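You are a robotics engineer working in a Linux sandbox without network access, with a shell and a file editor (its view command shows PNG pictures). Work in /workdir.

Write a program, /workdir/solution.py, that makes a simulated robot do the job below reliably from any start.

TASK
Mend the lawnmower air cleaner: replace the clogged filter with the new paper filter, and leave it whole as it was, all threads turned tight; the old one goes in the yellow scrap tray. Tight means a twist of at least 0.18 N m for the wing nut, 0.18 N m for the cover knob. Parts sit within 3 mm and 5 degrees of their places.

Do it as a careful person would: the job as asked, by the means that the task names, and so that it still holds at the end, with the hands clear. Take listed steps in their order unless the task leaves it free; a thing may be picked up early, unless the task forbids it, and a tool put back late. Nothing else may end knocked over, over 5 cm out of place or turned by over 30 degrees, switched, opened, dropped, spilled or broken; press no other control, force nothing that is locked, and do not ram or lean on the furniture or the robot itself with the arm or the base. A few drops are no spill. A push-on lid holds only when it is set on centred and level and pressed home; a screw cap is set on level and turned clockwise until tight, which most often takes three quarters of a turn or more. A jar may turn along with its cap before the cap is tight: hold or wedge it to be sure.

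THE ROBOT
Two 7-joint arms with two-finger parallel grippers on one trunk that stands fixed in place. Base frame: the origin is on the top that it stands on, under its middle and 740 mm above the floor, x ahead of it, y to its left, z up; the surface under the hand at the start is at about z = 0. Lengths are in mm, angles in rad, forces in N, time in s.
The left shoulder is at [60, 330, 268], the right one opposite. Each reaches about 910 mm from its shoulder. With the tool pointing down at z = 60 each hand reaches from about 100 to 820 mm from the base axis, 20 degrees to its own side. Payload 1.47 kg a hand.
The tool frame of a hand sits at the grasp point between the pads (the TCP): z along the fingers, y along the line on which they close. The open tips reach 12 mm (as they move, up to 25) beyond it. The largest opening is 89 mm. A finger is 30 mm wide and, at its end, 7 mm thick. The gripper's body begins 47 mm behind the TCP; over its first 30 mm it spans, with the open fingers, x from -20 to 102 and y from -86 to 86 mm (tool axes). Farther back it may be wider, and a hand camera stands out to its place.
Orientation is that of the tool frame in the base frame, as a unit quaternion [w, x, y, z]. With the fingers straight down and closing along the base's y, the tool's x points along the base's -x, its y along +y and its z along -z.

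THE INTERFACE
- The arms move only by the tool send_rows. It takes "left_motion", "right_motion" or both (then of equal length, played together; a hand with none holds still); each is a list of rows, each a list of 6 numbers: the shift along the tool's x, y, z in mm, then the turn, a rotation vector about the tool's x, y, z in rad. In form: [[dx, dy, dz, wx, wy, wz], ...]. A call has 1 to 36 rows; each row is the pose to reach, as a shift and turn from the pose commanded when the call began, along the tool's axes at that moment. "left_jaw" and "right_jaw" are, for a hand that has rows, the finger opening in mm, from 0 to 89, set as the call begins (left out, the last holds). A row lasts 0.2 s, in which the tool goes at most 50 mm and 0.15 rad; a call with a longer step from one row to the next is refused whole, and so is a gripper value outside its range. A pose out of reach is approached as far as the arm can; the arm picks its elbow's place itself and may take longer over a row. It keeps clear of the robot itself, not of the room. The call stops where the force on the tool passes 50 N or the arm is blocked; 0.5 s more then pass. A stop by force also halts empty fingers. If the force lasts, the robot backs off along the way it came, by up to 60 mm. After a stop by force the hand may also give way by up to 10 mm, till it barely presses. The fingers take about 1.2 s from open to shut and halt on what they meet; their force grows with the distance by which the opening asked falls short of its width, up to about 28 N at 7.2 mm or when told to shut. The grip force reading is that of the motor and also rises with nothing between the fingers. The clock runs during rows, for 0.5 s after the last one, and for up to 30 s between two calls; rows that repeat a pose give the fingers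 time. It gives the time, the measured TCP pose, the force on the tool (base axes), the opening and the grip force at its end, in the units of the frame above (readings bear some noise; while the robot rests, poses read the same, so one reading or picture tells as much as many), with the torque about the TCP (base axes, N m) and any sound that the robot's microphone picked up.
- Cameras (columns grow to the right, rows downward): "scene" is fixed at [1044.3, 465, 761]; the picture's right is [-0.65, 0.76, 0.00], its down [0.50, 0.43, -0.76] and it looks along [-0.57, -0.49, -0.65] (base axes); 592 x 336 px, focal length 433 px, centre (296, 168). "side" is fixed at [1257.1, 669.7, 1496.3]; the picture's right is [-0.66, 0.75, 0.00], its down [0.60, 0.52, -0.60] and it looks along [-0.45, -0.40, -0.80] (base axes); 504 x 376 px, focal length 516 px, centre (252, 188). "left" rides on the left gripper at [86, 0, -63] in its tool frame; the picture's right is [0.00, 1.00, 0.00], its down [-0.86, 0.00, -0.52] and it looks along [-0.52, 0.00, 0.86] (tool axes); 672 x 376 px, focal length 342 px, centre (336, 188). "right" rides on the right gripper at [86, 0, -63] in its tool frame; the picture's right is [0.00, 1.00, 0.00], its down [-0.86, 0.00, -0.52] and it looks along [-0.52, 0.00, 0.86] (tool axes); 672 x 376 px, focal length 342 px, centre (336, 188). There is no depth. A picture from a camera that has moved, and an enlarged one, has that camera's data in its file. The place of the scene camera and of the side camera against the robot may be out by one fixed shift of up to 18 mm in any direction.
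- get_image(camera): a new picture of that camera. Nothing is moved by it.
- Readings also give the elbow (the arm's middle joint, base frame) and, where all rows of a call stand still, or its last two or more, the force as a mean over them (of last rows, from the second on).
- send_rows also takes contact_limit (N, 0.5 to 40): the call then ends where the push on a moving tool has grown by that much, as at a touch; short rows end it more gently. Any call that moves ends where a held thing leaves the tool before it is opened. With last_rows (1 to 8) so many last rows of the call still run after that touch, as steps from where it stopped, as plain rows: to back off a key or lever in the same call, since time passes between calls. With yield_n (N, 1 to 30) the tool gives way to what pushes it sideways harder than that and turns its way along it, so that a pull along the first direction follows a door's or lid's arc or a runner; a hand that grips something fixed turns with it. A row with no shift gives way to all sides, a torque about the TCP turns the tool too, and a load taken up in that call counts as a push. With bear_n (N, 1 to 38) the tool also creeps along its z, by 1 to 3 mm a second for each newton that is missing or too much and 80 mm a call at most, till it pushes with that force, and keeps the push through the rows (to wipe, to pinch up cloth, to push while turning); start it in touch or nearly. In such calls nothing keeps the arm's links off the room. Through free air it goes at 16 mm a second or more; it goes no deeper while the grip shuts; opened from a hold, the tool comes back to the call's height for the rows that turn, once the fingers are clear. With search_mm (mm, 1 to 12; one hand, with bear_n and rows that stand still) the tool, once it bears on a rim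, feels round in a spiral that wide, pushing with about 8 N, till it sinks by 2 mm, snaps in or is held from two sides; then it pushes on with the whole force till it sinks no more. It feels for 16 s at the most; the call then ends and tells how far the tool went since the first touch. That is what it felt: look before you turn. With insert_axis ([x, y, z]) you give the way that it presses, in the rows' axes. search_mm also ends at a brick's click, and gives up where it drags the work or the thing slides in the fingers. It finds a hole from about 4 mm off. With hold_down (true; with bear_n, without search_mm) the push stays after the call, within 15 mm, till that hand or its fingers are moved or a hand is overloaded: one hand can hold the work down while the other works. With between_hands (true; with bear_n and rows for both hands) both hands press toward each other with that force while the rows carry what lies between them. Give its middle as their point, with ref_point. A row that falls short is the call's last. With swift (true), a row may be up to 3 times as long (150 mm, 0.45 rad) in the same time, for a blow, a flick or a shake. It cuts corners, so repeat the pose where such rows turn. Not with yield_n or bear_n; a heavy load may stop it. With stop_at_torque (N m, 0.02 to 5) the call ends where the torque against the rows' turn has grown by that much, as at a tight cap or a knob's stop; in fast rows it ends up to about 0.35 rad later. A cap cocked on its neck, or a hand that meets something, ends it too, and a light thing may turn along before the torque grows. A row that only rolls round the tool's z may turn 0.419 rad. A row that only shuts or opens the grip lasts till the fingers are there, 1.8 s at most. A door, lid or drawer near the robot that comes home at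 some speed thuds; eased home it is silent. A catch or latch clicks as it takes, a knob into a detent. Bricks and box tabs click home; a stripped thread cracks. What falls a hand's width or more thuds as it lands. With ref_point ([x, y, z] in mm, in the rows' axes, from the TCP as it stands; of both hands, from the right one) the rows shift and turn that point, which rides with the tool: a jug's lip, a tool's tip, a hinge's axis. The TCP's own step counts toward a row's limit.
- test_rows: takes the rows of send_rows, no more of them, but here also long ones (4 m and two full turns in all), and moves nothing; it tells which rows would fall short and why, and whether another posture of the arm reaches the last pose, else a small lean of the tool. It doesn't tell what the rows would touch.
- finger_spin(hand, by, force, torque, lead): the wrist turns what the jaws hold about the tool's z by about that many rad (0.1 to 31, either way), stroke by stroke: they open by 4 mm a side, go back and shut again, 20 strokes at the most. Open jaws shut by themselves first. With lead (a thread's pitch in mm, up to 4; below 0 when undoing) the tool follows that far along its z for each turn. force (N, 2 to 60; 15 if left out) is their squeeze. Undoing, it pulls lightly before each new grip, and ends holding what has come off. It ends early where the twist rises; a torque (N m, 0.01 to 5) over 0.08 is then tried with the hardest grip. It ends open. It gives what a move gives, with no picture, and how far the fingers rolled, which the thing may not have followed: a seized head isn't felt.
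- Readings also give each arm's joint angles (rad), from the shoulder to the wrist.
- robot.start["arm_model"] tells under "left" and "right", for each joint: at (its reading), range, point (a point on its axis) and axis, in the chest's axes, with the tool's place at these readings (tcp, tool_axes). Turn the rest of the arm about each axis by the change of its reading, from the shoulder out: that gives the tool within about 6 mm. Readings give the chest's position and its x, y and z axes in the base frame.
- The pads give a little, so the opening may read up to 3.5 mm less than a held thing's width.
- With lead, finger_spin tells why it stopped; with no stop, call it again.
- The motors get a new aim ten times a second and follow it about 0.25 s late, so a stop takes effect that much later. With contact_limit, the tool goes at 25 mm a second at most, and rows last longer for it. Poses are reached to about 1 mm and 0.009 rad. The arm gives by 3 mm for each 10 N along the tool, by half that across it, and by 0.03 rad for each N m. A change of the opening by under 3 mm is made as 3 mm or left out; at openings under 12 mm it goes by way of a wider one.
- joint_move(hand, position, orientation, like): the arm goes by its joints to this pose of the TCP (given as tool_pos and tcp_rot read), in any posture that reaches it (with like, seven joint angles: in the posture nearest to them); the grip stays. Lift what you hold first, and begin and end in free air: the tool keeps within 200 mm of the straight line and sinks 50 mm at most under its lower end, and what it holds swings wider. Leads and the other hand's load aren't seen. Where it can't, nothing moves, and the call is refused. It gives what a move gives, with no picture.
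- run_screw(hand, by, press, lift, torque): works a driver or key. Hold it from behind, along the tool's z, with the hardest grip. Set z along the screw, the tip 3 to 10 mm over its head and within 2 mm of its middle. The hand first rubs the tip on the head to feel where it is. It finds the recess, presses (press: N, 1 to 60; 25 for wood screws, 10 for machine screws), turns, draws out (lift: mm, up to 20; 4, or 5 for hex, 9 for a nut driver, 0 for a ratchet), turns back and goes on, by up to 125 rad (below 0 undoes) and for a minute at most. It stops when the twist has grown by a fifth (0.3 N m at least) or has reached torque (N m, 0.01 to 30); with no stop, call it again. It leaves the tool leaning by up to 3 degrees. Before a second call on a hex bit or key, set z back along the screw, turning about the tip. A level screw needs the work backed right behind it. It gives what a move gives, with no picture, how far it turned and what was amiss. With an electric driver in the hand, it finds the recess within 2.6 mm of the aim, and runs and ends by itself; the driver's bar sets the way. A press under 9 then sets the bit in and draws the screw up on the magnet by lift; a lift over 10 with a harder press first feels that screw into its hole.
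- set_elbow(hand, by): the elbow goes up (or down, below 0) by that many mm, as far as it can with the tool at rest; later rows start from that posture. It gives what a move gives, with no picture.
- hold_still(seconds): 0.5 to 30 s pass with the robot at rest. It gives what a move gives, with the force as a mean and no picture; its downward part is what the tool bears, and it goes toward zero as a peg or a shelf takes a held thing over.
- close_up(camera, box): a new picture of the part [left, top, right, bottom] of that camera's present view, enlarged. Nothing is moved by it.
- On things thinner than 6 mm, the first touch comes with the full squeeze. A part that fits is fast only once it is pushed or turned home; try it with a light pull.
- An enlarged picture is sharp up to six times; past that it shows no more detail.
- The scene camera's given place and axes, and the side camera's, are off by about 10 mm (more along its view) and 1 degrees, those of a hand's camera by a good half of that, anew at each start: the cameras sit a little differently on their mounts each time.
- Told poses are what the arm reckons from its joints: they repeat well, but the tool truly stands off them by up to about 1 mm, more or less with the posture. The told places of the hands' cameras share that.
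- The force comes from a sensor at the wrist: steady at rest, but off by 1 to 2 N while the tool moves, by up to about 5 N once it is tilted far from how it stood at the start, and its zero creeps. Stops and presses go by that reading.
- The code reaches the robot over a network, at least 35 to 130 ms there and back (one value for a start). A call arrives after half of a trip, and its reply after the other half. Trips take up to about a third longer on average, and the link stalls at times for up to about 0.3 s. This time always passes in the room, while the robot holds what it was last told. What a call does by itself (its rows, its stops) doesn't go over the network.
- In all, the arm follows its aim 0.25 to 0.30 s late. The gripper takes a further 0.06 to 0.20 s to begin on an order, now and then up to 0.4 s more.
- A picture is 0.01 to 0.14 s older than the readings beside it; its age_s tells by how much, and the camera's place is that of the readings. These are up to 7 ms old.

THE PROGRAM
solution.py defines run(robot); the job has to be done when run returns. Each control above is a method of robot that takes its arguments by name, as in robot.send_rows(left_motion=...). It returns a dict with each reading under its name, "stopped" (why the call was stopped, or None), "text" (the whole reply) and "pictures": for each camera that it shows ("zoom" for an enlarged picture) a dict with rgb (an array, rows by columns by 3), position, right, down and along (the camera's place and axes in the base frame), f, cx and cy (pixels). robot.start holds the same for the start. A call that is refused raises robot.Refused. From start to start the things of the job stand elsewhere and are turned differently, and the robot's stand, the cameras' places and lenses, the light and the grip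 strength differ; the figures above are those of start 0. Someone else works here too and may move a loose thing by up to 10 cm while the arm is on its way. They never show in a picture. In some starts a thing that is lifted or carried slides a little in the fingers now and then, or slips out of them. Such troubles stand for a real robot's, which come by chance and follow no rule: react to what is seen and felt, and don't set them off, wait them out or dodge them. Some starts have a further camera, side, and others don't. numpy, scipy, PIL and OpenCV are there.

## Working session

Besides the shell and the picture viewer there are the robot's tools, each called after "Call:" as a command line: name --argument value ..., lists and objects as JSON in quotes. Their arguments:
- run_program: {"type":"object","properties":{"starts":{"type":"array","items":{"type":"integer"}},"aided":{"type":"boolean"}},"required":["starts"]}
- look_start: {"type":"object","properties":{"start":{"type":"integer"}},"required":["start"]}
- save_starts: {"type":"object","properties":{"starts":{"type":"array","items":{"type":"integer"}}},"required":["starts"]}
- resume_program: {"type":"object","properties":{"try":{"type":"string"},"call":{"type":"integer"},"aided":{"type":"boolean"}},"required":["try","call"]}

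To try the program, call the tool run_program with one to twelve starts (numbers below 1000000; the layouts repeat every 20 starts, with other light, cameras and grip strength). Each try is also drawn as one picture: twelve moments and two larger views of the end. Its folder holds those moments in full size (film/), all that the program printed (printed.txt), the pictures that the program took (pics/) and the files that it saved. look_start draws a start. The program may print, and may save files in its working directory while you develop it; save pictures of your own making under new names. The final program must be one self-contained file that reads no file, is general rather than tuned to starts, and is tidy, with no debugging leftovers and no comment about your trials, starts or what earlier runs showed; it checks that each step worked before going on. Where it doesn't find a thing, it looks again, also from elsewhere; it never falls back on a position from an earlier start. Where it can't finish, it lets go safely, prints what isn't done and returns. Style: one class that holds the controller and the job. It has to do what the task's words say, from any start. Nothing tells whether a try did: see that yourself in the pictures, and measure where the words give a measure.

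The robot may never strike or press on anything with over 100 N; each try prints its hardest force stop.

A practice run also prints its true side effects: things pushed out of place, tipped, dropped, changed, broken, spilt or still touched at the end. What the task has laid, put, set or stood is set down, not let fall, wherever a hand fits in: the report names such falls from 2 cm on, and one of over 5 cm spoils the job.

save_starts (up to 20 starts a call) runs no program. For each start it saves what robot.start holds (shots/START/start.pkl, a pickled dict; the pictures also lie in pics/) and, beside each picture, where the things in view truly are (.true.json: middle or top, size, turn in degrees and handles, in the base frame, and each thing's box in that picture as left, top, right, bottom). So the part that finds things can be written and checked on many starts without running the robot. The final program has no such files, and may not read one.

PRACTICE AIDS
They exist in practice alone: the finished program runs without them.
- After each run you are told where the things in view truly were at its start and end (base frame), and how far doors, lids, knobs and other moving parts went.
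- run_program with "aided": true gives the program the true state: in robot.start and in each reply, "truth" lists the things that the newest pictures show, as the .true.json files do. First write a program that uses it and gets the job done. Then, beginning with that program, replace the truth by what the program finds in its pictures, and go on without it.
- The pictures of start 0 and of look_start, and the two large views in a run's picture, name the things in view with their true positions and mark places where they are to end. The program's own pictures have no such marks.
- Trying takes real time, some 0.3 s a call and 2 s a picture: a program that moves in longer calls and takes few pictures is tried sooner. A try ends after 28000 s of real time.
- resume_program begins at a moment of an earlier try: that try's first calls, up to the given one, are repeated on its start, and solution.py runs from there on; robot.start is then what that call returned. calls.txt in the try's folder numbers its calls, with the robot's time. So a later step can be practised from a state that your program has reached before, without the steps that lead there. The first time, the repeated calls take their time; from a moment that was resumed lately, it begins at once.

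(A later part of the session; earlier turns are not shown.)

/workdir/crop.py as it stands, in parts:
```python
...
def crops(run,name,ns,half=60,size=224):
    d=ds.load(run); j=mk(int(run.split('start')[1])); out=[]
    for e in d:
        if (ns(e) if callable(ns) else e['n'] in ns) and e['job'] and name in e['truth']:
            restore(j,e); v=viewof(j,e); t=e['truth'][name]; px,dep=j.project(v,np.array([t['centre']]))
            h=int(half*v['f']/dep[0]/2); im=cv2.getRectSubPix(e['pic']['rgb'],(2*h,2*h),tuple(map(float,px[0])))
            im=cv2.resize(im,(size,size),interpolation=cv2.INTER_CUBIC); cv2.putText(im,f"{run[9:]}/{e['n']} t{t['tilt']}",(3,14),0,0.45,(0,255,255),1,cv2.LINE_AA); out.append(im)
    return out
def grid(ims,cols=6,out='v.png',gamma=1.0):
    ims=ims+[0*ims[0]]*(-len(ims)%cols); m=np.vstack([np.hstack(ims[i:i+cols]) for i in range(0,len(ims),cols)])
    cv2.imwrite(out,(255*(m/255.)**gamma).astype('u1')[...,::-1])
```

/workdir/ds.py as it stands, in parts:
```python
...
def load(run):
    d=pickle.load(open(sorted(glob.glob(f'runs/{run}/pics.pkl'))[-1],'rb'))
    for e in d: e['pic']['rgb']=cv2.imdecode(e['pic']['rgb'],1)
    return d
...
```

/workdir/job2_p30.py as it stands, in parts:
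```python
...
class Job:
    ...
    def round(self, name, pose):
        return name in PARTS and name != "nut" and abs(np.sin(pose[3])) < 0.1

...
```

```bash
cd /workdir && sed -n 166,330p runs/058_start308/trace.txt | grep -v test_rows | cut -c1-210 | sed 's/elb \[[^]]*\]//; s/ Tz .*w / w /' | head -130
```

```text
STEP fit ('new filter',)
138 355.4 send_rows l fetch/pick/hop/travel [ 184.3 -160.    95.2] lean 0.3 q [-0.2  0.3  0. ]  F [-0.2, 0.2, -0.9] w 74.5 None   
139 get_image fetch/pick/locate/look taken
   NOTE new filter 0.72 0.35 d[-0.4  0.8] h0/-164.0 tip0.0 z0 | 0.72 0.35 d[-0.4  0.8] h0/-164.0 tip0.0 z0
140 356.5 send_rows l fit/fetch/pick/travel [ 184.3 -160.    95.1] lean 0.3 q [-0.2  0.3  0.1]  F [-0.4, 0.2, -0.7] w 74.0 None   
141 360.1 send_rows l fit/fetch/pick/slide [ 188.2 -172.5   52.2] lean 0.3 q [-0.3  0.2  0.2]  F [-0.2, 0.2, -1.0] w 74.0 None   
142 362.1 send_rows l fetch/pick/shut/jaws [ 187.7 -172.5   52.6] lean 0.3 q [-0.3  0.2  0.2]  F [-0.4, -0.2, -0.7] w 55.6 None   
143 363.4 send_rows l pick/lift/<genexpr>/slide [ 187.1 -169.6   61.7] lean 0.3 q [-0.3  0.2  0.1]  F [-0.3, 0.2, -1.4] w -164.0  
144 364.8 send_rows l fetch/pick/lift/travel [ 185.5 -158.9   95.5] lean 0.3 q [-0.2  0.3  0.1]  F [-0.7, -0.1, -1.3] w -164.0  
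146 367.0 send_rows l fetch/set_down/hop/travel [ 278.2 -176.1   76.6] lean 0.3 q [-0.3  0.3  0.4]  F [-0.6, 0.4, -0.8] w -135.0 st
TROUBLE the new filter slipped out of the fingers
147 367.8 send_rows l recover/recover/jaws [ 278.2 -176.    76.6] lean 0.3 q [-0.3  0.3  0.4]  F [-0.9, 0.3, -0.8] w -135.0  
148 372.4 hold_still l recover/recover [ 278.2 -176.    76.6] lean 0.3 q [-0.3  0.3  0.4]  F [-0.5, 0.4, -0.8] w -135.0  
149 375.5 send_rows l recover/recover [ 269.7 -160.6  134.3] lean 0.3 q [-0.2  0.4  0.3]  F [-0.8, 0.4, -1.0] w 0.0 None   
150 377.1 send_rows l recover/recover/jaws [ 269.7 -160.6  134. ] lean 0.3 q [-0.2  0.4  0.3]  F [-0.6, 0.2, -1.1] w 45.6 None   
151 get_image fit/examine/look taken
   NOTE new filter 0.12 0.05 d[64.4 12.9] h-0/-135.0 tip0.0 z0 | 0.12 0.04 d[65.7 18.7] h242/-135.0 tip0.2 z0 | 0.12 0.05 d[69.5  8.7] h158/-135.0 tip0.2 z0 | 0.10 0.04 d[86.9 17.9] h151/-135.0 tip1.6 z0
   NOTE new filter 0.41 0.22 d[-33.5  33. ] h315/-135.0 tip1.6 z0 | 0.08 0.08 d[-22.2  21.9] h0/-135.0 tip0.0 z0 | 0.08 0.06 d[-26.7  19.5] h28/-135.0 tip0.2 z0 | 0.08 0.05 d[-9.2 19.4] h269/-135.0 tip0.2 z0
   NOTE new filter 0.09 0.05 d[ 37.9 149.9] h158/-135.0 tip1.6 z0 | 0.09 0.05 d[ 40.6 146.4] h342/-135.0 tip1.6 z0 | 0.02 0.04 d[ 35.9 150.8] h208/-135.0 tip1.6 z0 | 0.02 0.04 d[ 40.5 148.7] h43/-135.0 tip1.6 z
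152 381.3 send_rows l view_carburettor/look_at_stud/hop/travel [328.9   3.8 228.6] lean 0.0 q [ 0.   1.1 -0. ]  F [-0.4, 0.5, -0.4] w 45.6 None   
153 get_image on_stud/view_carburettor/look_at_stud/look taken
   NOTE carburettor 0.40 0.23 d[-4.   3.4] h217/-144.0 tip0.0 z0 | 0.40 0.23 d[-4.1  3.3] h217/-144.0 tip0.0 z0
   NOTE new filter -1.00 0.01 d[ 30.3 240.4] h0/-135.0 tip0.0 z122
154 386.7 send_rows l use/stow/hop/travel [387.  667.5 400.7] lean 0.0 q [ 0.   1.6 -0. ]  F [-0.6, 0.8, -0.6] w 88.7 None   
155 387.7 set_elbow l examine/look_around/use/stow [387.4 667.  400.8] lean 0.0 q [ 0.   1.6 -0. ]  F [-0.5, 0.6, -0.2] w 88.7 None   ['left hand out of reach, approached as far as 
157 390.1 send_rows r examine/look_around/hop/travel [ 271.5 -244.8  259.3] lean 0.0 q [0.3 1.5 1.6]  F [-0.4, -0.4, -0.2] w 88.7 None   
158 391.4 send_rows r examine/look_around/hop/travel [ 271.4 -245.4  160. ] lean 0.0 q [0.4 1.2 1.6]  F [0.0, 0.0, 0.0] w 88.7 None   
159 get_image fit/examine/look_around/look taken
161 393.8 send_rows r examine/look_around/hop/travel [ 272.4 -223.9  160. ] lean 0.0 q [0.3 1.1 0.8]  F [-0.5, 0.0, 0.4] w 88.7 None   
162 396.1 send_rows r examine/look_around/hop/travel [ 273.2 -202.3  159.9] lean 0.0 q [ 0.1  1.  -0. ]  F [-0.3, -0.3, 0.1] w 88.7 None   
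163 398.3 send_rows r examine/look_around/hop/travel [ 271.7 -181.3  160.3] lean 0.0 q [-0.   1.  -0.9]  F [-0.4, 0.3, 0.1] w 88.7 None   
164 399.2 send_rows r examine/look_around/hop/travel [ 271.9 -180.4  160.4] lean 0.0 q [-0.1  1.  -0.9]  F [-0.7, 0.0, 0.1] w 88.7 None   
165 get_image fit/examine/look_around/look taken
167 401.6 send_rows r examine/look_around/hop/travel [ 292.3 -199.5  159.9] lean 0.01 q [ 0.1  1.  -0.1]  F [-0.3, 0.5, 0.3] w 88.7 None   
168 403.2 send_rows r examine/look_around/hop/travel [ 303.3 -212.3  159.8] lean 0.01 q [0.1 1.  0.3]  F [-0.7, -0.2, 0.2] w 88.7 None   
169 get_image fit/examine/look_around/look taken
   NOTE new filter 0.18 0.08 d[-34.8  31.6] h139/-135.0 tip1.6 z0 | 0.18 0.09 d[-34.7  30.7] h320/-135.0 tip1.6 z0 | 0.08 0.04 d[-20.6  33.5] h300/-135.0 tip0.2 z0 | 0.08 0.05 d[-34.2  34.1] h24/-135.0 tip0.2 z
   NOTE new filter 0.15 0.10 d[ 16.4 -27.6] h238/-135.0 tip0.2 z0 | 0.14 0.07 d[ 21.5 -10.1] h243/-135.0 tip1.6 z0 | 0.14 0.09 d[ 15.6 -29.8] h0/-135.0 tip0.0 z0 | 0.14 0.06 d[18.8 -8.7] h250/-135.0 tip1.6 z0
   NOTE new filter 0.18 0.15 d[ 30.6 -34. ] h136/-135.0 tip1.6 z0 | 0.12 0.08 d[ 38.  -32.7] h327/-135.0 tip1.6 z0 | 0.06 0.07 d[ 39.9 -28.1] h86/-135.0 tip0.2 z0 | 0.06 0.06 d[ 40.4 -34.1] h-0/-135.0 tip3.1 z0
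   NOTE new filter 0.12 0.07 d[157.3 -48.3] h44/-135.0 tip1.6 z0 | 0.12 0.09 d[166.  -55.2] h226/-135.0 tip1.6 z0 | 0.12 0.03 d[175.1 -60.5] h58/-135.0 tip1.6 z0 | 0.08 0.04 d[197.  -95.7] h30/-135.0 tip0.2 z0
   NOTE new filter 0.07 0.03 d[  63.8 -176.6] h203/-135.0 tip0.2 z0 | 0.07 0.03 d[  65.3 -186.2] h170/-135.0 tip0.2 z0 | 0.06 0.03 d[  59.4 -164.5] h274/-135.0 tip0.2 z0 | 0.06 0.03 d[  74.3 -176.4] h34/-135.0 
   NOTE new filter 0.27 0.18 d[ 31.7 -32.1] h135/-135.0 tip1.6 z0 | 0.17 0.06 d[ 15.8 -23.6] h37/-135.0 tip1.6 z0 | 0.15 0.07 d[ 34.5 -18.3] h193/-135.0 tip0.2 z0 | 0.15 0.10 d[ 25.3 -23.3] h21/-135.0 tip0.2 z0
171 411.1 send_rows r <genexpr>/tour/hop/travel [ 305.  -193.8  319.4] lean 0.0 q [0.2 1.5 0.6]  F [-0.3, 0.0, 0.1] w 88.7 None   
172 412.9 send_rows r <genexpr>/tour/hop/travel [ 305.4 -156.8  319.8] lean 0.0 q [0.3 1.5 1.3]  F [-0.5, 0.2, 0.2] w 88.7 None   
173 get_image sightings/<genexpr>/tour/look taken
   NOTE new filter 0.16 0.09 d[157.5 408. ] h113/-135.0 tip1.6 z4 | 0.14 0.11 d[159.4 407.5] h289/-135.0 tip1.6 z4 | 0.11 0.13 d[178.5 397.5] h54/-135.0 tip1.6 z4 | 0.10 0.17 d[179. 395.] h242/-135.0 tip1.6 z4
   NOTE new filter 0.10 0.17 d[255.3 359.3] h110/-135.0 tip1.6 z0 | 0.09 0.13 d[255.4 356.9] h288/-135.0 tip1.6 z0 | 0.05 0.08 d[263.7 343.8] h226/-135.0 tip0.2 z0 | 0.05 0.11 d[273.5 347.6] h305/-135.0 tip0.2 
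   NOTE new filter 0.11 0.06 d[ 61.3 392.5] h187/-135.0 tip0.2 z0 | 0.10 0.06 d[ 52.1 401.3] h-0/-135.0 tip0.0 z0 | 0.10 0.10 d[ 56.7 401.2] h236/-135.0 tip0.2 z0 | 0.10 0.10 d[ 55.5 401.7] h285/-135.0 tip0.2 z
   NOTE new filter 0.10 0.06 d[ 36.8 386.4] h24/-135.0 tip0.2 z0 | 0.10 0.08 d[ 37.6 386.9] h331/-135.0 tip0.2 z0 | 0.09 0.08 d[ 40.5 394. ] h-0/-135.0 tip0.0 z0 | 0.08 0.03 d[  9.2 395.3] h330/-135.0 tip1.6 z0
   NOTE new filter 0.01 0.01 d[-184.4  -80.2] h38/-135.0 tip0.2 z0 | -0.02 0.01 d[-186.  -106.4] h313/-135.0 tip1.6 z0 | -0.03 0.01 d[-186.6 -109.3] h130/-135.0 tip1.6 z0 | -0.04 0.02 d[-186.9 -102.8] h183/-135
175 417.2 send_rows r <genexpr>/tour/hop/travel [ 304.9 -156.8  320.2] lean 0.0 q [ 0.1  1.4 -0.1]  F [-0.4, 0.1, 0.1] w 88.7 None   
176 get_image sightings/<genexpr>/tour/look taken
   NOTE new filter 0.10 0.14 d[ 25.5 -20.6] h66/-135.0 tip0.2 z0 | 0.10 0.15 d[ 26.8 -20.8] h84/-135.0 tip0.2 z0 | 0.10 0.11 d[ 27.2 -18.1] h-0/-135.0 tip0.0 z0 | 0.10 0.12 d[ 25.1 -11.3] h311/-135.0 tip0.2 z0
   NOTE new filter -0.01 0.08 d[ -27.6 -353.9] h42/-135.0 tip0.2 z0 | -0.01 0.08 d[ -27.5 -354.1] h42/-135.0 tip0.2 z0 | -0.02 0.08 d[ -24.1 -357.7] h-5/-135.0 tip1.6 z0 | -0.02 0.08 d[ -22.3 -348.2] h349/-135.
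   NOTE new filter 0.08 0.06 d[  26.3 -300.8] h10/-135.0 tip0.2 z0 | 0.08 0.07 d[  11.6 -315.2] h70/-135.0 tip0.2 z0 | 0.07 0.06 d[  14.6 -318.2] h0/-135.0 tip0.0 z0 | 0.06 0.06 d[  20.1 -307.3] h199/-135.0 tip
178 420.7 send_rows r <genexpr>/tour/hop/travel [ 305.5 -157.4  320.2] lean 0.0 q [-0.1  1.4 -1.5]  F [-0.5, 0.5, 0.3] w 88.7 None   
179 get_image sightings/<genexpr>/tour/look taken
   NOTE new filter 0.17 0.14 d[ 29.1 -36. ] h130/-135.0 tip1.6 z0 | 0.16 0.12 d[ 31.1 -36.5] h312/-135.0 tip1.6 z0 | 0.15 0.09 d[ 42.7 -22.9] h-31/-135.0 tip1.6 z0 | 0.11 0.09 d[ 50.  -19.3] h171/-135.0 tip1.6 
181 423.7 send_rows r <genexpr>/tour/hop/travel [ 291.4 -127.3  320. ] lean 0.0 q [ 0.   1.4 -0.6]  F [-0.2, 0.3, 0.3] w 88.7 None   
182 426.0 send_rows r <genexpr>/tour/hop/travel [276.8 -96.6 320.1] lean 0.01 q [0.2 1.4 0.5]  F [-0.5, -0.2, 0.3] w 88.7 None   
183 428.0 send_rows r <genexpr>/tour/hop/travel [264.7 -71.5 320.1] lean 0.0 q [0.3 1.5 1.3]  F [-0.6, 0.2, 0.3] w 88.7 None   
184 get_image sightings/<genexpr>/tour/look taken
   NOTE new filter 0.16 0.11 d[157.8 421.6] h118/-135.0 tip1.6 z4 | 0.13 0.11 d[163.8 423.2] h291/-135.0 tip1.6 z4 | 0.08 0.11 d[158.8 410.6] h0/-135.0 tip3.1 z4 | 0.07 0.10 d[157.7 404.9] h175/-135.0 tip0.2 z4
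   NOTE new filter 0.13 0.07 d[ 53.  401.2] h158/-135.0 tip0.2 z0 | 0.13 0.08 d[ 57.8 402.8] h199/-135.0 tip0.2 z0 | 0.12 0.05 d[ 49.8 387.5] h85/-135.0 tip0.2 z0 | 0.11 0.08 d[ 51.5 408.1] h282/-135.0 tip0.2 z
   NOTE new filter 0.16 0.04 d[ 35.8 391.6] h35/-135.0 tip0.2 z0 | 0.16 0.02 d[ 32.2 408.4] h338/-135.0 tip0.2 z0 | 0.14 0.06 d[ 53.4 399.8] h149/-135.0 tip0.2 z0 | 0.13 0.05 d[ 49.2 388.7] h126/-135.0 tip0.2 z
186 431.8 send_rows r <genexpr>/tour/hop/travel [265.  -71.1 319.7] lean 0.0 q [ 0.   1.4 -1.1]  F [-0.6, 0.3, 0.2] w 88.7 None   
187 432.9 send_rows r <genexpr>/tour/hop/travel [264.8 -71.1 319.8] lean 0.0 q [ 0.   1.4 -1.6]  F [0.0, -0.1, 0.1] w 88.7 None   
188 get_image sightings/<genexpr>/tour/look taken
   NOTE new filter 0.11 0.10 d[ 55.8 438.7] h272/-135.0 tip1.6 z0 | 0.11 0.03 d[ 99.  428.2] h153/-135.0 tip1.6 z0 | 0.09 0.05 d[ 52.1 413.3] h161/-135.0 tip0.2 z0 | 0.09 0.05 d[ 52.9 415.3] h177/-135.0 tip0.2 
   NOTE new filter 0.11 0.12 d[ 32.6 -30.8] h139/-135.0 tip1.6 z0 | 0.09 0.10 d[ 36.2 -26.1] h333/-135.0 tip1.6 z0 | 0.08 0.08 d[ 46.1 -25.6] h-12/-135.0 tip1.6 z0 | 0.06 0.07 d[ 46.  -33.8] h166/-135.0 tip1.6 
   NOTE new filter 0.05 0.20 d[177.6 394.8] h225/-135.0 tip1.6 z4 | 0.05 0.20 d[176.5 400.8] h236/-135.0 tip1.6 z0 | 0.05 0.13 d[157.  387.1] h158/-135.0 tip0.2 z0 | 0.05 0.13 d[154.  385.5] h158/-135.0 tip0.2 
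189 437.1 send_rows r use/stow/hop/travel [ 361.8 -184.9  400.7] lean 0.0 q [-0.1  1.6 -1.4]  F [-0.5, 0.0, 0.5] w 88.7 None   
190 437.9 send_rows r use/stow/hop/travel [ 373.2 -197.3  400.4] lean 0.0 q [-0.1  1.6 -1.4]  F [-0.6, 0.1, 0.1] w 88.7 None   
191 438.8 send_rows l use/stow/hop/travel [387.3 667.  400.8] lean 0.0 q [ 0.   1.6 -0. ]  F [-0.4, 0.8, -0.4] w 88.7 None   
192 439.7 set_elbow l <genexpr>/tour/use/stow [387.3 667.  400.8] lean 0.0 q [ 0.   1.6 -0. ]  F [-0.5, 0.9, -0.6] w 88.7 None   ['left hand out of reach, approached as far as the a
194 442.1 send_rows r <genexpr>/tour/hop/travel [387.5 -75.3 400.5] lean 0.0 q [ 0.   1.6 -0.3]  F [-0.7, 0.0, 0.4] w 88.7 None   
195 444.3 send_rows r <genexpr>/tour/hop/travel [401.1  44.1 400.9] lean 0.0 q [-0.   1.6  1. ]  F [-0.5, 0.0, 0.3] w 88.7 None   
196 446.7 send_rows r <genexpr>/tour/hop/travel [409.1 108.4 320.1] lean 0.0 q [-0.1  1.4  1.6]  F [-0.5, 0.2, 0.4] w 88.7 None   
197 get_image sightings/<genexpr>/tour/look taken
   NOTE new filter 0.10 0.11 d[142.9 396.4] h277/-135.0 tip0.2 z4 | 0.10 0.10 d[144.7 397.5] h269/-135.0 tip0.2 z4 | 0.09 0.10 d[160.5 390.6] h17/-135.0 tip1.6 z4 | 0.09 0.09 d[160.3 389.8] h199/-135.0 tip1.6 z
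   NOTE new filter 0.12 0.07 d[ 55.3 428.5] h351/-135.0 tip0.2 z0 | 0.12 0.07 d[ 55.6 428.8] h-20/-135.0 tip0.2 z0 | 0.12 0.07 d[ 60.1 415.9] h76/-135.0 tip0.2 z0 | 0.05 0.06 d[ 46.3 423.4] h-0/-135.0 tip0.0 z0
   NOTE new filter 0.10 0.00 d[ 30.  451.3] h324/-135.0 tip0.2 z0 | 0.10 0.00 d[ 28.2 452.2] h0/-135.0 tip0.0 z0 | 0.09 0.03 d[ 32.3 443.6] h24/-135.0 tip0.2 z0 | 0.08 0.06 d[ 36.1 438.9] h75/-135.0 tip0.2 z0
   NOTE new filter 0.12 0.09 d[ 64.4 445.5] h14/-135.0 tip1.6 z0 | 0.12 0.14 d[ 73.8 423.6] h123/-135.0 tip0.2 z0 | 0.12 0.14 d[ 72.9 423.6] h170/-135.0 tip0.2 z0 | 0.11 0.10 d[ 72.1 421.2] h68/-135.0 tip0.2 z0
199 451.8 send_rows r examine/look_around/hop/travel [ 350.6 -195.8  320.4] lean 0.01 q [-0.   1.4  1.9]  F [-0.5, 0.4, 0.2] w 88.7 None   
200 454.0 send_rows r examine/look_around/hop/travel [ 329.  -307.8  180.4] lean 0.0 q [-0.1  1.1  2. ]  F [-1.0, 0.3, 0.0] w 88.7 None   
201 454.8 send_rows r examine/look_around/hop/travel [ 328.4 -307.3  159.5] lean 0.0 q [-0.1  1.   2. ]  F [-0.8, 0.2, 0.4] w 88.7 None   
202 get_image fit/examine/look_around/look taken
204 458.1 send_rows r examine/look_around/hop/travel [ 334.2 -296.3  232.1] lean 0.0 q [-0.2  1.2  1.6]  F [-0.6, 0.0, 0.1] w 88.7 None   
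205 460.4 send_rows r examine/look_around/hop/travel [ 343.4 -274.7  231.6] lean 0.0 q [-0.3  1.2  0.7]  F [-0.8, 0.2, 0.3] w 88.7 None   
206 462.6 send_rows r examine/look_around/hop/travel [ 351.  -252.9  231.8] lean 0.01 q [-0.4  1.3 -0.2]  F [-0.5, 0.2, 0.2] w 88.7 None   
207 464.4 send_rows r examine/look_around/hop/travel [ 352.5 -249.4  159.6] lean 0.0 q [-0.5  1.1 -0.3]  F [-0.2, 0.4, 0.4] w 88.7 None   
208 get_image fit/examine/look_around/look taken
210 466.9 send_rows r examine/look_around/hop/travel [ 326.6 -247.7  210. ] lean 0.01 q [-0.6  1.3 -0.8]  F [-0.3, 0.3, 0.1] w 88.7 None   
211 469.1 send_rows r examine/look_around/hop/travel [ 282.8 -245.6  209.1] lean 0.0 q [-0.7  1.5 -1.6]  F [-0.2, 0.1, -0.2] w 88.7 None   
212 get_image fit/examine/look_around/look taken
   NOTE new filter 0.18 0.13 d[ 29.7 -33.4] h135/-135.0 tip1.6 z0 | 0.10 0.08 d[ 26.2 -37.4] h227/-135.0 tip0.2 z0 | 0.09 0.06 d[ 33.5 -19.5] h233/-135.0 tip1.6 z0 | 0.09 0.06 d[ 33.5 -19.6] h233/-135.0 tip1.6 
   NOTE new filter 0.11 0.04 d[289.    2.7] h16/-135.0 tip1.6 z0 | 0.09 0.04 d[278.2  15.6] h238/-135.0 tip1.6 z0 | 0.09 0.04 d[269.1   3.7] h244/-135.0 tip0.2 z0 | 0.09 0.03 d[278.8  10. ] h-0/-135.0 tip3.1 z0
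   NOTE new filter 0.12 0.01 d[  95.  -151.2] h255/-135.0 tip1.6 z0 | -0.02 0.05 d[ 151.1 -171.7] h270/-135.0 tip0.2 z0 | -0.02 0.01 d[ 148.  -170.1] h59/-135.0 tip1.6 z0 | -0.03 0.06 d[ 155.2 -174.4] h242/-135
   NOTE new filter 0.06 0.05 d[ 214.7 -108.6] h284/-135.0 tip0.2 z0 | 0.04 0.06 d[ 220.3 -111.2] h256/-135.0 tip0.2 z0 | -0.04 0.06 d[ 227.5 -116. ] h151/-135.0 tip0.2 z0 | -0.01 0.05 d[ 228.9 -102.5] h329/-135
   NOTE new filter 0.16 0.03 d[ 189.8 -137.6] h25/-135.0 tip0.2 z0 | 0.11 0.03 d[ 205.4 -133.7] h-0/-135.0 tip0.0 z0 | 0.10 0.02 d[ 192.1 -130.4] h263/-135.0 tip0.2 z0 | 0.10 0.02 d[ 190.7 -129.9] h268/-135.0 t
   NOTE new filter 0.09 0.03 d[ 120.2 -176.7] h317/-135.0 tip0.2 z0 | 0.09 0.06 d[ 127.9 -179.3] h162/-135.0 tip0.2 z0 | 0.08 0.05 d[ 121.2 -177.1] h0/-135.0 tip0.0 z0 | 0.08 0.06 d[ 127.1 -177. ] h180/-135.0 t
   NOTE new filter 0.04 0.04 d[229.9 -83.8] h16/-135.0 tip0.2 z0 | 0.07 0.04 d[229.6 -72.4] h297/-135.0 tip0.2 z0 | 0.06 0.04 d[218.2 -64.7] h95/-135.0 tip1.6 z0 | 0.06 0.07 d[214.4 -66.1] h-0/-135.0 tip3.1 z0
   NOTE new filter 0.11 0.05 d[ 205.5 -118.2] h207/-135.0 tip0.2 z0 | 0.10 0.05 d[ 214.5 -109.1] h58/-135.0 tip0.2 z0 | 0.10 0.04 d[ 211.3 -117.4] h0/-135.0 tip0.0 z0 | 0.09 0.05 d[ 204.3 -119.4] h62/-135.0 tip
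   NOTE new filter 0.08 0.07 d[  21.7 -297.9] h65/-135.0 tip0.2 z0 | 0.08 0.07 d[  21.9 -298.6] h68/-135.0 tip0.2 z0 | -0.05 0.10 d[  24.1 -345.1] h14/-135.0 tip1.6 z0 | 0.05 0.08 d[  17.3 -285.6] h360/-135.0 t
   NOTE new filter 0.01 0.05 d[ 60.7 169.8] h-0/-135.0 tip3.1 z0 | 0.01 0.06 d[ 43.6 162.6] h243/-135.0 tip0.2 z0 | 0.01 0.05 d[ 56.8 173.9] h0/-135.0 tip0.0 z0 | 0.01 0.05 d[ 59.1 171.2] h300/-135.0 tip0.2 z0
214 477.2 set_elbow r tour/hop/travel/mind_elbow [ 282.9 -245.9  209.2] lean 0.0 q [-0.4  1.3 -1.8]  F [-0.4, 0.0, 0.2] w 88.7 None   
215 480.4 send_rows r <genexpr>/tour/hop/travel [ 331.2 -110.3  320.1] lean 0.0 q [-0.2  1.4 -1.8]  F [-0.7, 0.3, 0.3] w 88.7 None   
216 482.3 send_rows r <genexpr>/tour/hop/travel [409.3 108.  320. ] lean 0.0 q [ 0.1  1.4 -1.7]  F [-0.4, 0.1, 0.3] w 88.7 None   
217 get_image sightings/<genexpr>/tour/look taken
   NOTE new filter 0.12 0.04 d[ 62.6 448. ] h-0/-135.0 tip0.0 z0 | 0.11 0.05 d[ 65.9 442.7] h140/-135.0 tip0.2 z0 | 0.11 0.03 d[ 77.  443.3] h97/-135.0 tip1.6 z0 | 0.10 0.04 d[ 61.1 439.1] h84/-135.0 tip0.2 z0
   NOTE new filter 0.18 0.07 d[ 51.1 -14.5] h340/-135.0 tip1.6 z0 | 0.15 0.09 d[ 48.  -15.6] h162/-135.0 tip1.6 z0 | 0.09 0.13 d[19.1 -0.9] h204/-135.0 tip1.6 z0 | 0.07 0.12 d[18.9  0.5] h26/-135.0 tip1.6 z0
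   NOTE new filter 0.07 0.11 d[185.6 411.5] h309/-135.0 tip0.2 z0 | 0.05 0.10 d[175.7 410.6] h276/-135.0 tip0.2 z4 | 0.05 0.09 d[167.3 404.4] h-0/-135.0 tip3.1 z0 | 0.05 0.08 d[169.2 411.4] h185/-135.0 tip0.2 z
218 486.1 send_rows r use/stow/hop/travel [385.4 -89.7 399.6] lean 0.0 q [-0.1  1.6 -1.4]  F [-0.8, 0.1, -0.2] w 88.7 None   
219 488.2 send_rows r use/stow/hop/travel [ 373.9 -197.5  400.3] lean 0.0 q [-0.2  1.6 -1.2]  F [-0.7, 0.1, 0.3] w 88.7 None   
221 494.7 send_rows l <genexpr>/tour/hop/travel [264.6  71.7 317.5] lean 0.01 q [-0.1  1.4 -1.5]  F [-0.3, 1.0, -0.5] w 88.7 None   
222 get_image sightings/<genexpr>/tour/look taken
   NOTE new filter 0.11 0.01 d[ 24.5 420.3] h119/-135.0 tip0.2 z0 | 0.09 0.06 d[ 39.6 423.8] h190/-135.0 tip0.2 z0 | 0.08 0.05 d[ 38.6 432.7] h0/-135.0 tip0.0 z0 | 0.07 0.06 d[ 47.2 415.5] h123/-135.0 tip0.2 z0
224 498.0 send_rows l <genexpr>/tour/hop/travel [265.5  71.3 318.6] lean 0.0 q [0.2 1.4 1.4]  F [-0.4, 0.7, -0.6] w 88.7 None   
225 get_image sightings/<genexpr>/tour/look taken
   NOTE new filter 0.08 0.06 d[ -22.4 -335.3] h46/-135.0 tip0.2 z0 | 0.09 0.06 d[ -22.9 -335. ] h45/-135.0 tip0.2 z0 | 0.08 0.06 d[ -26.8 -348.5] h-0/-135.0 tip0.0 z0 | 0.08 0.12 d[ -23.  -382.8] h334/-135.0 ti
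   NOTE new filter 0.06 0.09 d[  14.1 -256. ] h3/-135.0 tip0.2 z0 | 0.06 0.08 d[  13.8 -262.4] h22/-135.0 tip0.2 z0 | 0.06 0.05 d[  11.9 -287.2] h335/-135.0 tip0.2 z0 | 0.05 0.08 d[  22.3 -269.3] h82/-135.0 tip
   NOTE new filter 0.09 0.06 d[-226.   253.3] h171/-135.0 tip0.2 z0 | 0.08 0.07 d[-225.1  251.8] h167/-135.0 tip0.2 z0 | 0.09 0.07 d[-236.9  250.6] h-0/-135.0 tip0.0 z0 | 0.09 0.08 d[-238.1  245.5] h60/-135.0 t
227 503.9 send_rows l <genexpr>/tour/hop/travel [390.3 330.9 319.8] lean 0.0 q [-0.3  1.5 -1.3]  F [-0.5, 0.9, -0.6] w 88.7 None   
228 get_image sightings/<genexpr>/tour/look taken
230 506.9 send_rows l <genexpr>/tour/hop/travel [389.7 329.7 319.7] lean 0.0 q [-0.   1.4  1.6]  F [-0.5, 1.2, -0.5] w 88.7 None   
231 get_image sightings/<genexpr>/tour/look taken
   NOTE new filter 0.11 0.09 d[ 75.1 467.6] h171/-135.0 tip0.2 z0 | 0.11 0.10 d[ 75.  464.8] h150/-135.0 tip0.2 z0 | 0.11 0.10 d[ 65.5 467.2] h-0/-135.0 tip0.0 z0 | 0.10 0.18 d[ 66.3 460.9] h57/-135.0 tip0.2 z0
   NOTE new filter 0.08 0.17 d[180.7 368.5] h45/-135.0 tip1.6 z4 | 0.07 0.18 d[187.2 361.4] h235/-135.0 tip1.6 z4 | 0.06 0.11 d[158.4 357.6] h215/-135.0 tip0.2 z4 | 0.06 0.10 d[197.5 347.2] h117/-135.0 tip1.6 z
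   NOTE new filter 0.07 0.03 d[ 31.9 282.6] h239/-135.0 tip0.2 z12 | 0.07 0.03 d[ 25.5 267.2] h-0/-135.0 tip0.0 z12 | 0.07 0.02 d[ 17.8 262. ] h5/-135.0 tip0.2 z12 | 0.07 0.03 d[ 20.6 276.8] h341/-135.0 tip0.2 
   NOTE new filter 0.12 0.03 d[-15.7 469.4] h-21/-135.0 tip1.6 z0 | 0.10 0.00 d[ 42.2 438.8] h207/-135.0 tip0.2 z0 | 0.09 0.02 d[ 27.2 460.4] h-5/-135.0 tip0.2 z0 | 0.09 0.02 d[ 26.1 461.3] h355/-135.0 tip0.2 z
```

```bash
cd /workdir && cat crop.py t_x.py o_ex.py | head -90; python - <<'E'
import pickle,numpy as np
S=pickle.load(open('/workdir/starts.pkl','rb'))
d=sorted((round(np.linalg.norm((np.array(s['left_tool_pos'])-s['right_tool_pos'])[:2])),n) for n,s in S.items()); print(d[:8])
E
```

```text
from o_wall import *
def crops(run,name,ns,half=60,size=224):
    d=ds.load(run); j=mk(int(run.split('start')[1])); out=[]
    for e in d:
        if (ns(e) if callable(ns) else e['n'] in ns) and e['job'] and name in e['truth']:
            restore(j,e); v=viewof(j,e); t=e['truth'][name]; px,dep=j.project(v,np.array([t['centre']]))
            h=int(half*v['f']/dep[0]/2); im=cv2.getRectSubPix(e['pic']['rgb'],(2*h,2*h),tuple(map(float,px[0])))
            im=cv2.resize(im,(size,size),interpolation=cv2.INTER_CUBIC); cv2.putText(im,f"{run[9:]}/{e['n']} t{t['tilt']}",(3,14),0,0.45,(0,255,255),1,cv2.LINE_AA); out.append(im)
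    return out
def grid(ims,cols=6,out='v.png',gamma=1.0):
    ims=ims+[0*ims[0]]*(-len(ims)%cols); m=np.vstack([np.hstack(ims[i:i+cols]) for i in range(0,len(ims),cols)])
    cv2.imwrite(out,(255*(m/255.)**gamma).astype('u1')[...,::-1])
from o_ex import *
import sys
run,name=sys.argv[1:3]; ns=list(map(int,sys.argv[3:]))
d,j=prep(run); ims=[]
for e in d:
    if e['job'] and any(n-7<=e['n']<=n for n in ns) and name in e['job']['places']:
        back(j,e); v=viewof(j,e); p=j.places[name]; px,dep=j.project(v,np.array([at(p,p[4]+7)])); h=int(160*v['f']/dep[0]/2)
        im=cv2.resize(cv2.getRectSubPix(e['pic']['rgb'],(2*h,2*h),tuple(map(float,px[0]))),(224,224),interpolation=cv2.INTER_CUBIC); cv2.putText(im,f"{e['n']} {p[:2].round()}",(3,14),0,0.45,(0,255,255),1,cv2.LINE_AA); ims.append(im)
grid(ims[:18],6,gamma=0.7)
from crop import *
import sys,time,os
def prep(r):
    d=ds.load(r); j=mk(int(r.split('start')[1]))
    es=[e for e in d if 'calibrate' in e['tag']][-4:]
    k=[i for i,e in enumerate(d) if e is es[-1]][0]
    restore(j,d[k+1]); j.unsure={}; j.held=None
    views=survey_views(j,d); close=[viewof(j,e) for e in es]; j.tell_ends(close)
    j.first_views=[j.masked(v) for v in views+close]; j.heading=j.places['carburettor'][2]
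    return d,j
def back(j,e):
    restore(j,e); c=j.places['carburettor']; c[2]+=PI*(np.cos(c[2]-j.heading)<0)
    if isinstance(j.unsure,set): j.unsure={n:j.aim[j.hand][0] for n in j.unsure}
def run(r,only=None):
    d,j=prep(r); notes=[]
    j.note=lambda *a: notes.append(a)
    groups=[]
    for k,e in enumerate(d):
        if not(e['job'] and 'look_around' in e['tag']): continue
        if groups and groups[-1][0]==k-1 and len(groups[-1][1])<3 and e['n']-groups[-1][1][-1]['n']<12: groups[-1][0]=k; groups[-1][1].append(e)
        else: groups.append([k,[e]])
    done=[]
    for _,g in groups:
        name=sorted(g[0]['job']['unsure'])[0]; t=g[-1]['truth'][name]
        if only and name not in only: continue
        views=[]
        for e in g: back(j,e); views.append(viewof(j,e))
        rough=j.places[name]; off=np.linalg.norm(rough[:2]-t['centre'][:2])
        key=(name,t['tilt'],t['yaw'],tuple(np.round(rough[:2]/20)))
        if key in done: continue
        done.append(key)
        t0=time.time(); p=j.make_out(views,name,rough); res=[n for n in notes if n[0]==name][-1][1]
        print(r,g[-1]['n'],len(g),name,f'off{off:.0f}',t['tilt'],t['yaw'],'->',None if p is None else f"{np.degrees(p[3]):.0f} {np.degrees(p[2]):.0f} {np.round(p[:2]-t['centre'][:2],1)} z{p[4]:.0f}",' | '.join(f"{a+2*b:.2f}={a:.2f} {b:.2f} t{q[3]:.1f}" for a,b,q in sorted(res,key=lambda x:-x[0]-2*x[1])[:2]),round(time.time()-t0),flush=True)
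if __name__=='__main__':
    for r in sys.argv[1:]: run(r,os.environ.get("ONLY"))
[(239, 139), (244, 206), (256, 9), (256, 214), (263, 15), (267, 1), (267, 12), (269, 110)]
```

```bash
cd /workdir && python - <<'E'
from crop import *
grid(crops('058_start308','new filter',[151,159,165,169,173,176,179,202,208,212,319,330],half=150,size=224),6,gamma=0.7)
E
python o_ex.py 058_start308 2>&1 | tail -20
```

```text
058_start308 169 3 new filter off47 90 -135.0 -> None 0.36=0.18 0.09 t1.6 | 0.33=0.18 0.08 t1.6 2
058_start308 212 3 new filter off45 90 -135.0 -> None 0.44=0.18 0.13 t1.6 | 0.26=0.10 0.08 t0.2 2
058_start308 240 3 new filter off466 90 -135.0 -> None 0.31=0.08 0.12 t0.2 | 0.28=0.07 0.10 t0.2 2
058_start308 250 3 new filter off461 90 -135.0 -> None 0.34=0.05 0.14 t1.6 | 0.29=0.04 0.13 t0.2 1
058_start308 281 3 new filter off434 90 -135.0 -> None 0.34=0.06 0.14 t1.6 | 0.31=0.09 0.11 t1.6 2
058_start308 290 3 new filter off439 90 -135.0 -> None 0.25=0.06 0.10 t1.6 | 0.23=0.11 0.06 t1.6 3
058_start308 299 3 new filter off441 90 -135.0 -> None 0.20=0.06 0.07 t1.6 | 0.20=0.05 0.08 t3.1 3
058_start308 308 3 new filter off407 90 -135.0 -> None 0.29=0.02 0.13 t1.6 | 0.25=0.05 0.10 t0.2 1
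058_start308 317 3 new filter off430 90 -135.0 -> None 0.24=0.07 0.09 t0.2 | 0.23=0.06 0.08 t0.2 2
058_start308 341 3 new filter off2 90 -135.0 -> 90 497 [-0.8 -1.9] z0 1.00=0.59 0.21 t1.6 | 0.91=0.59 0.16 t1.6 2
058_start308 381 3 new filter off9 160 -44.0 -> 180 -0 [-0.4 -5.1] z0 1.21=0.50 0.35 t3.1 | 1.20=0.50 0.35 t3.1 3
058_start308 404 3 new filter off1 90 -165.0 -> 90 285 [-1.  1.] z0 1.36=0.64 0.36 t1.6 | 1.35=0.64 0.36 t1.6 2
058_start308 426 3 new filter off0 0 -118.0 -> 0 0 [-0.6  0.4] z0 1.39=0.64 0.38 t0.0 | 0.96=0.54 0.21 t3.1 1
058_start308 536 3 knob off3 180 -33.0 -> 180 180 [-0.2 -0.2] z0 0.98=0.47 0.26 t3.1 | 0.67=0.34 0.16 t0.4 1
058_start308 558 3 knob off23 180 160.0 -> 180 180 [-0.1  0.2] z0 0.89=0.38 0.26 t3.1 | 0.88=0.38 0.25 t0.0 2
058_start308 582 3 knob off25 0 94.0 -> 0 0 [-0.4  1.1] z0 1.11=0.40 0.36 t0.0 | 1.11=0.40 0.36 t0.0 2
```

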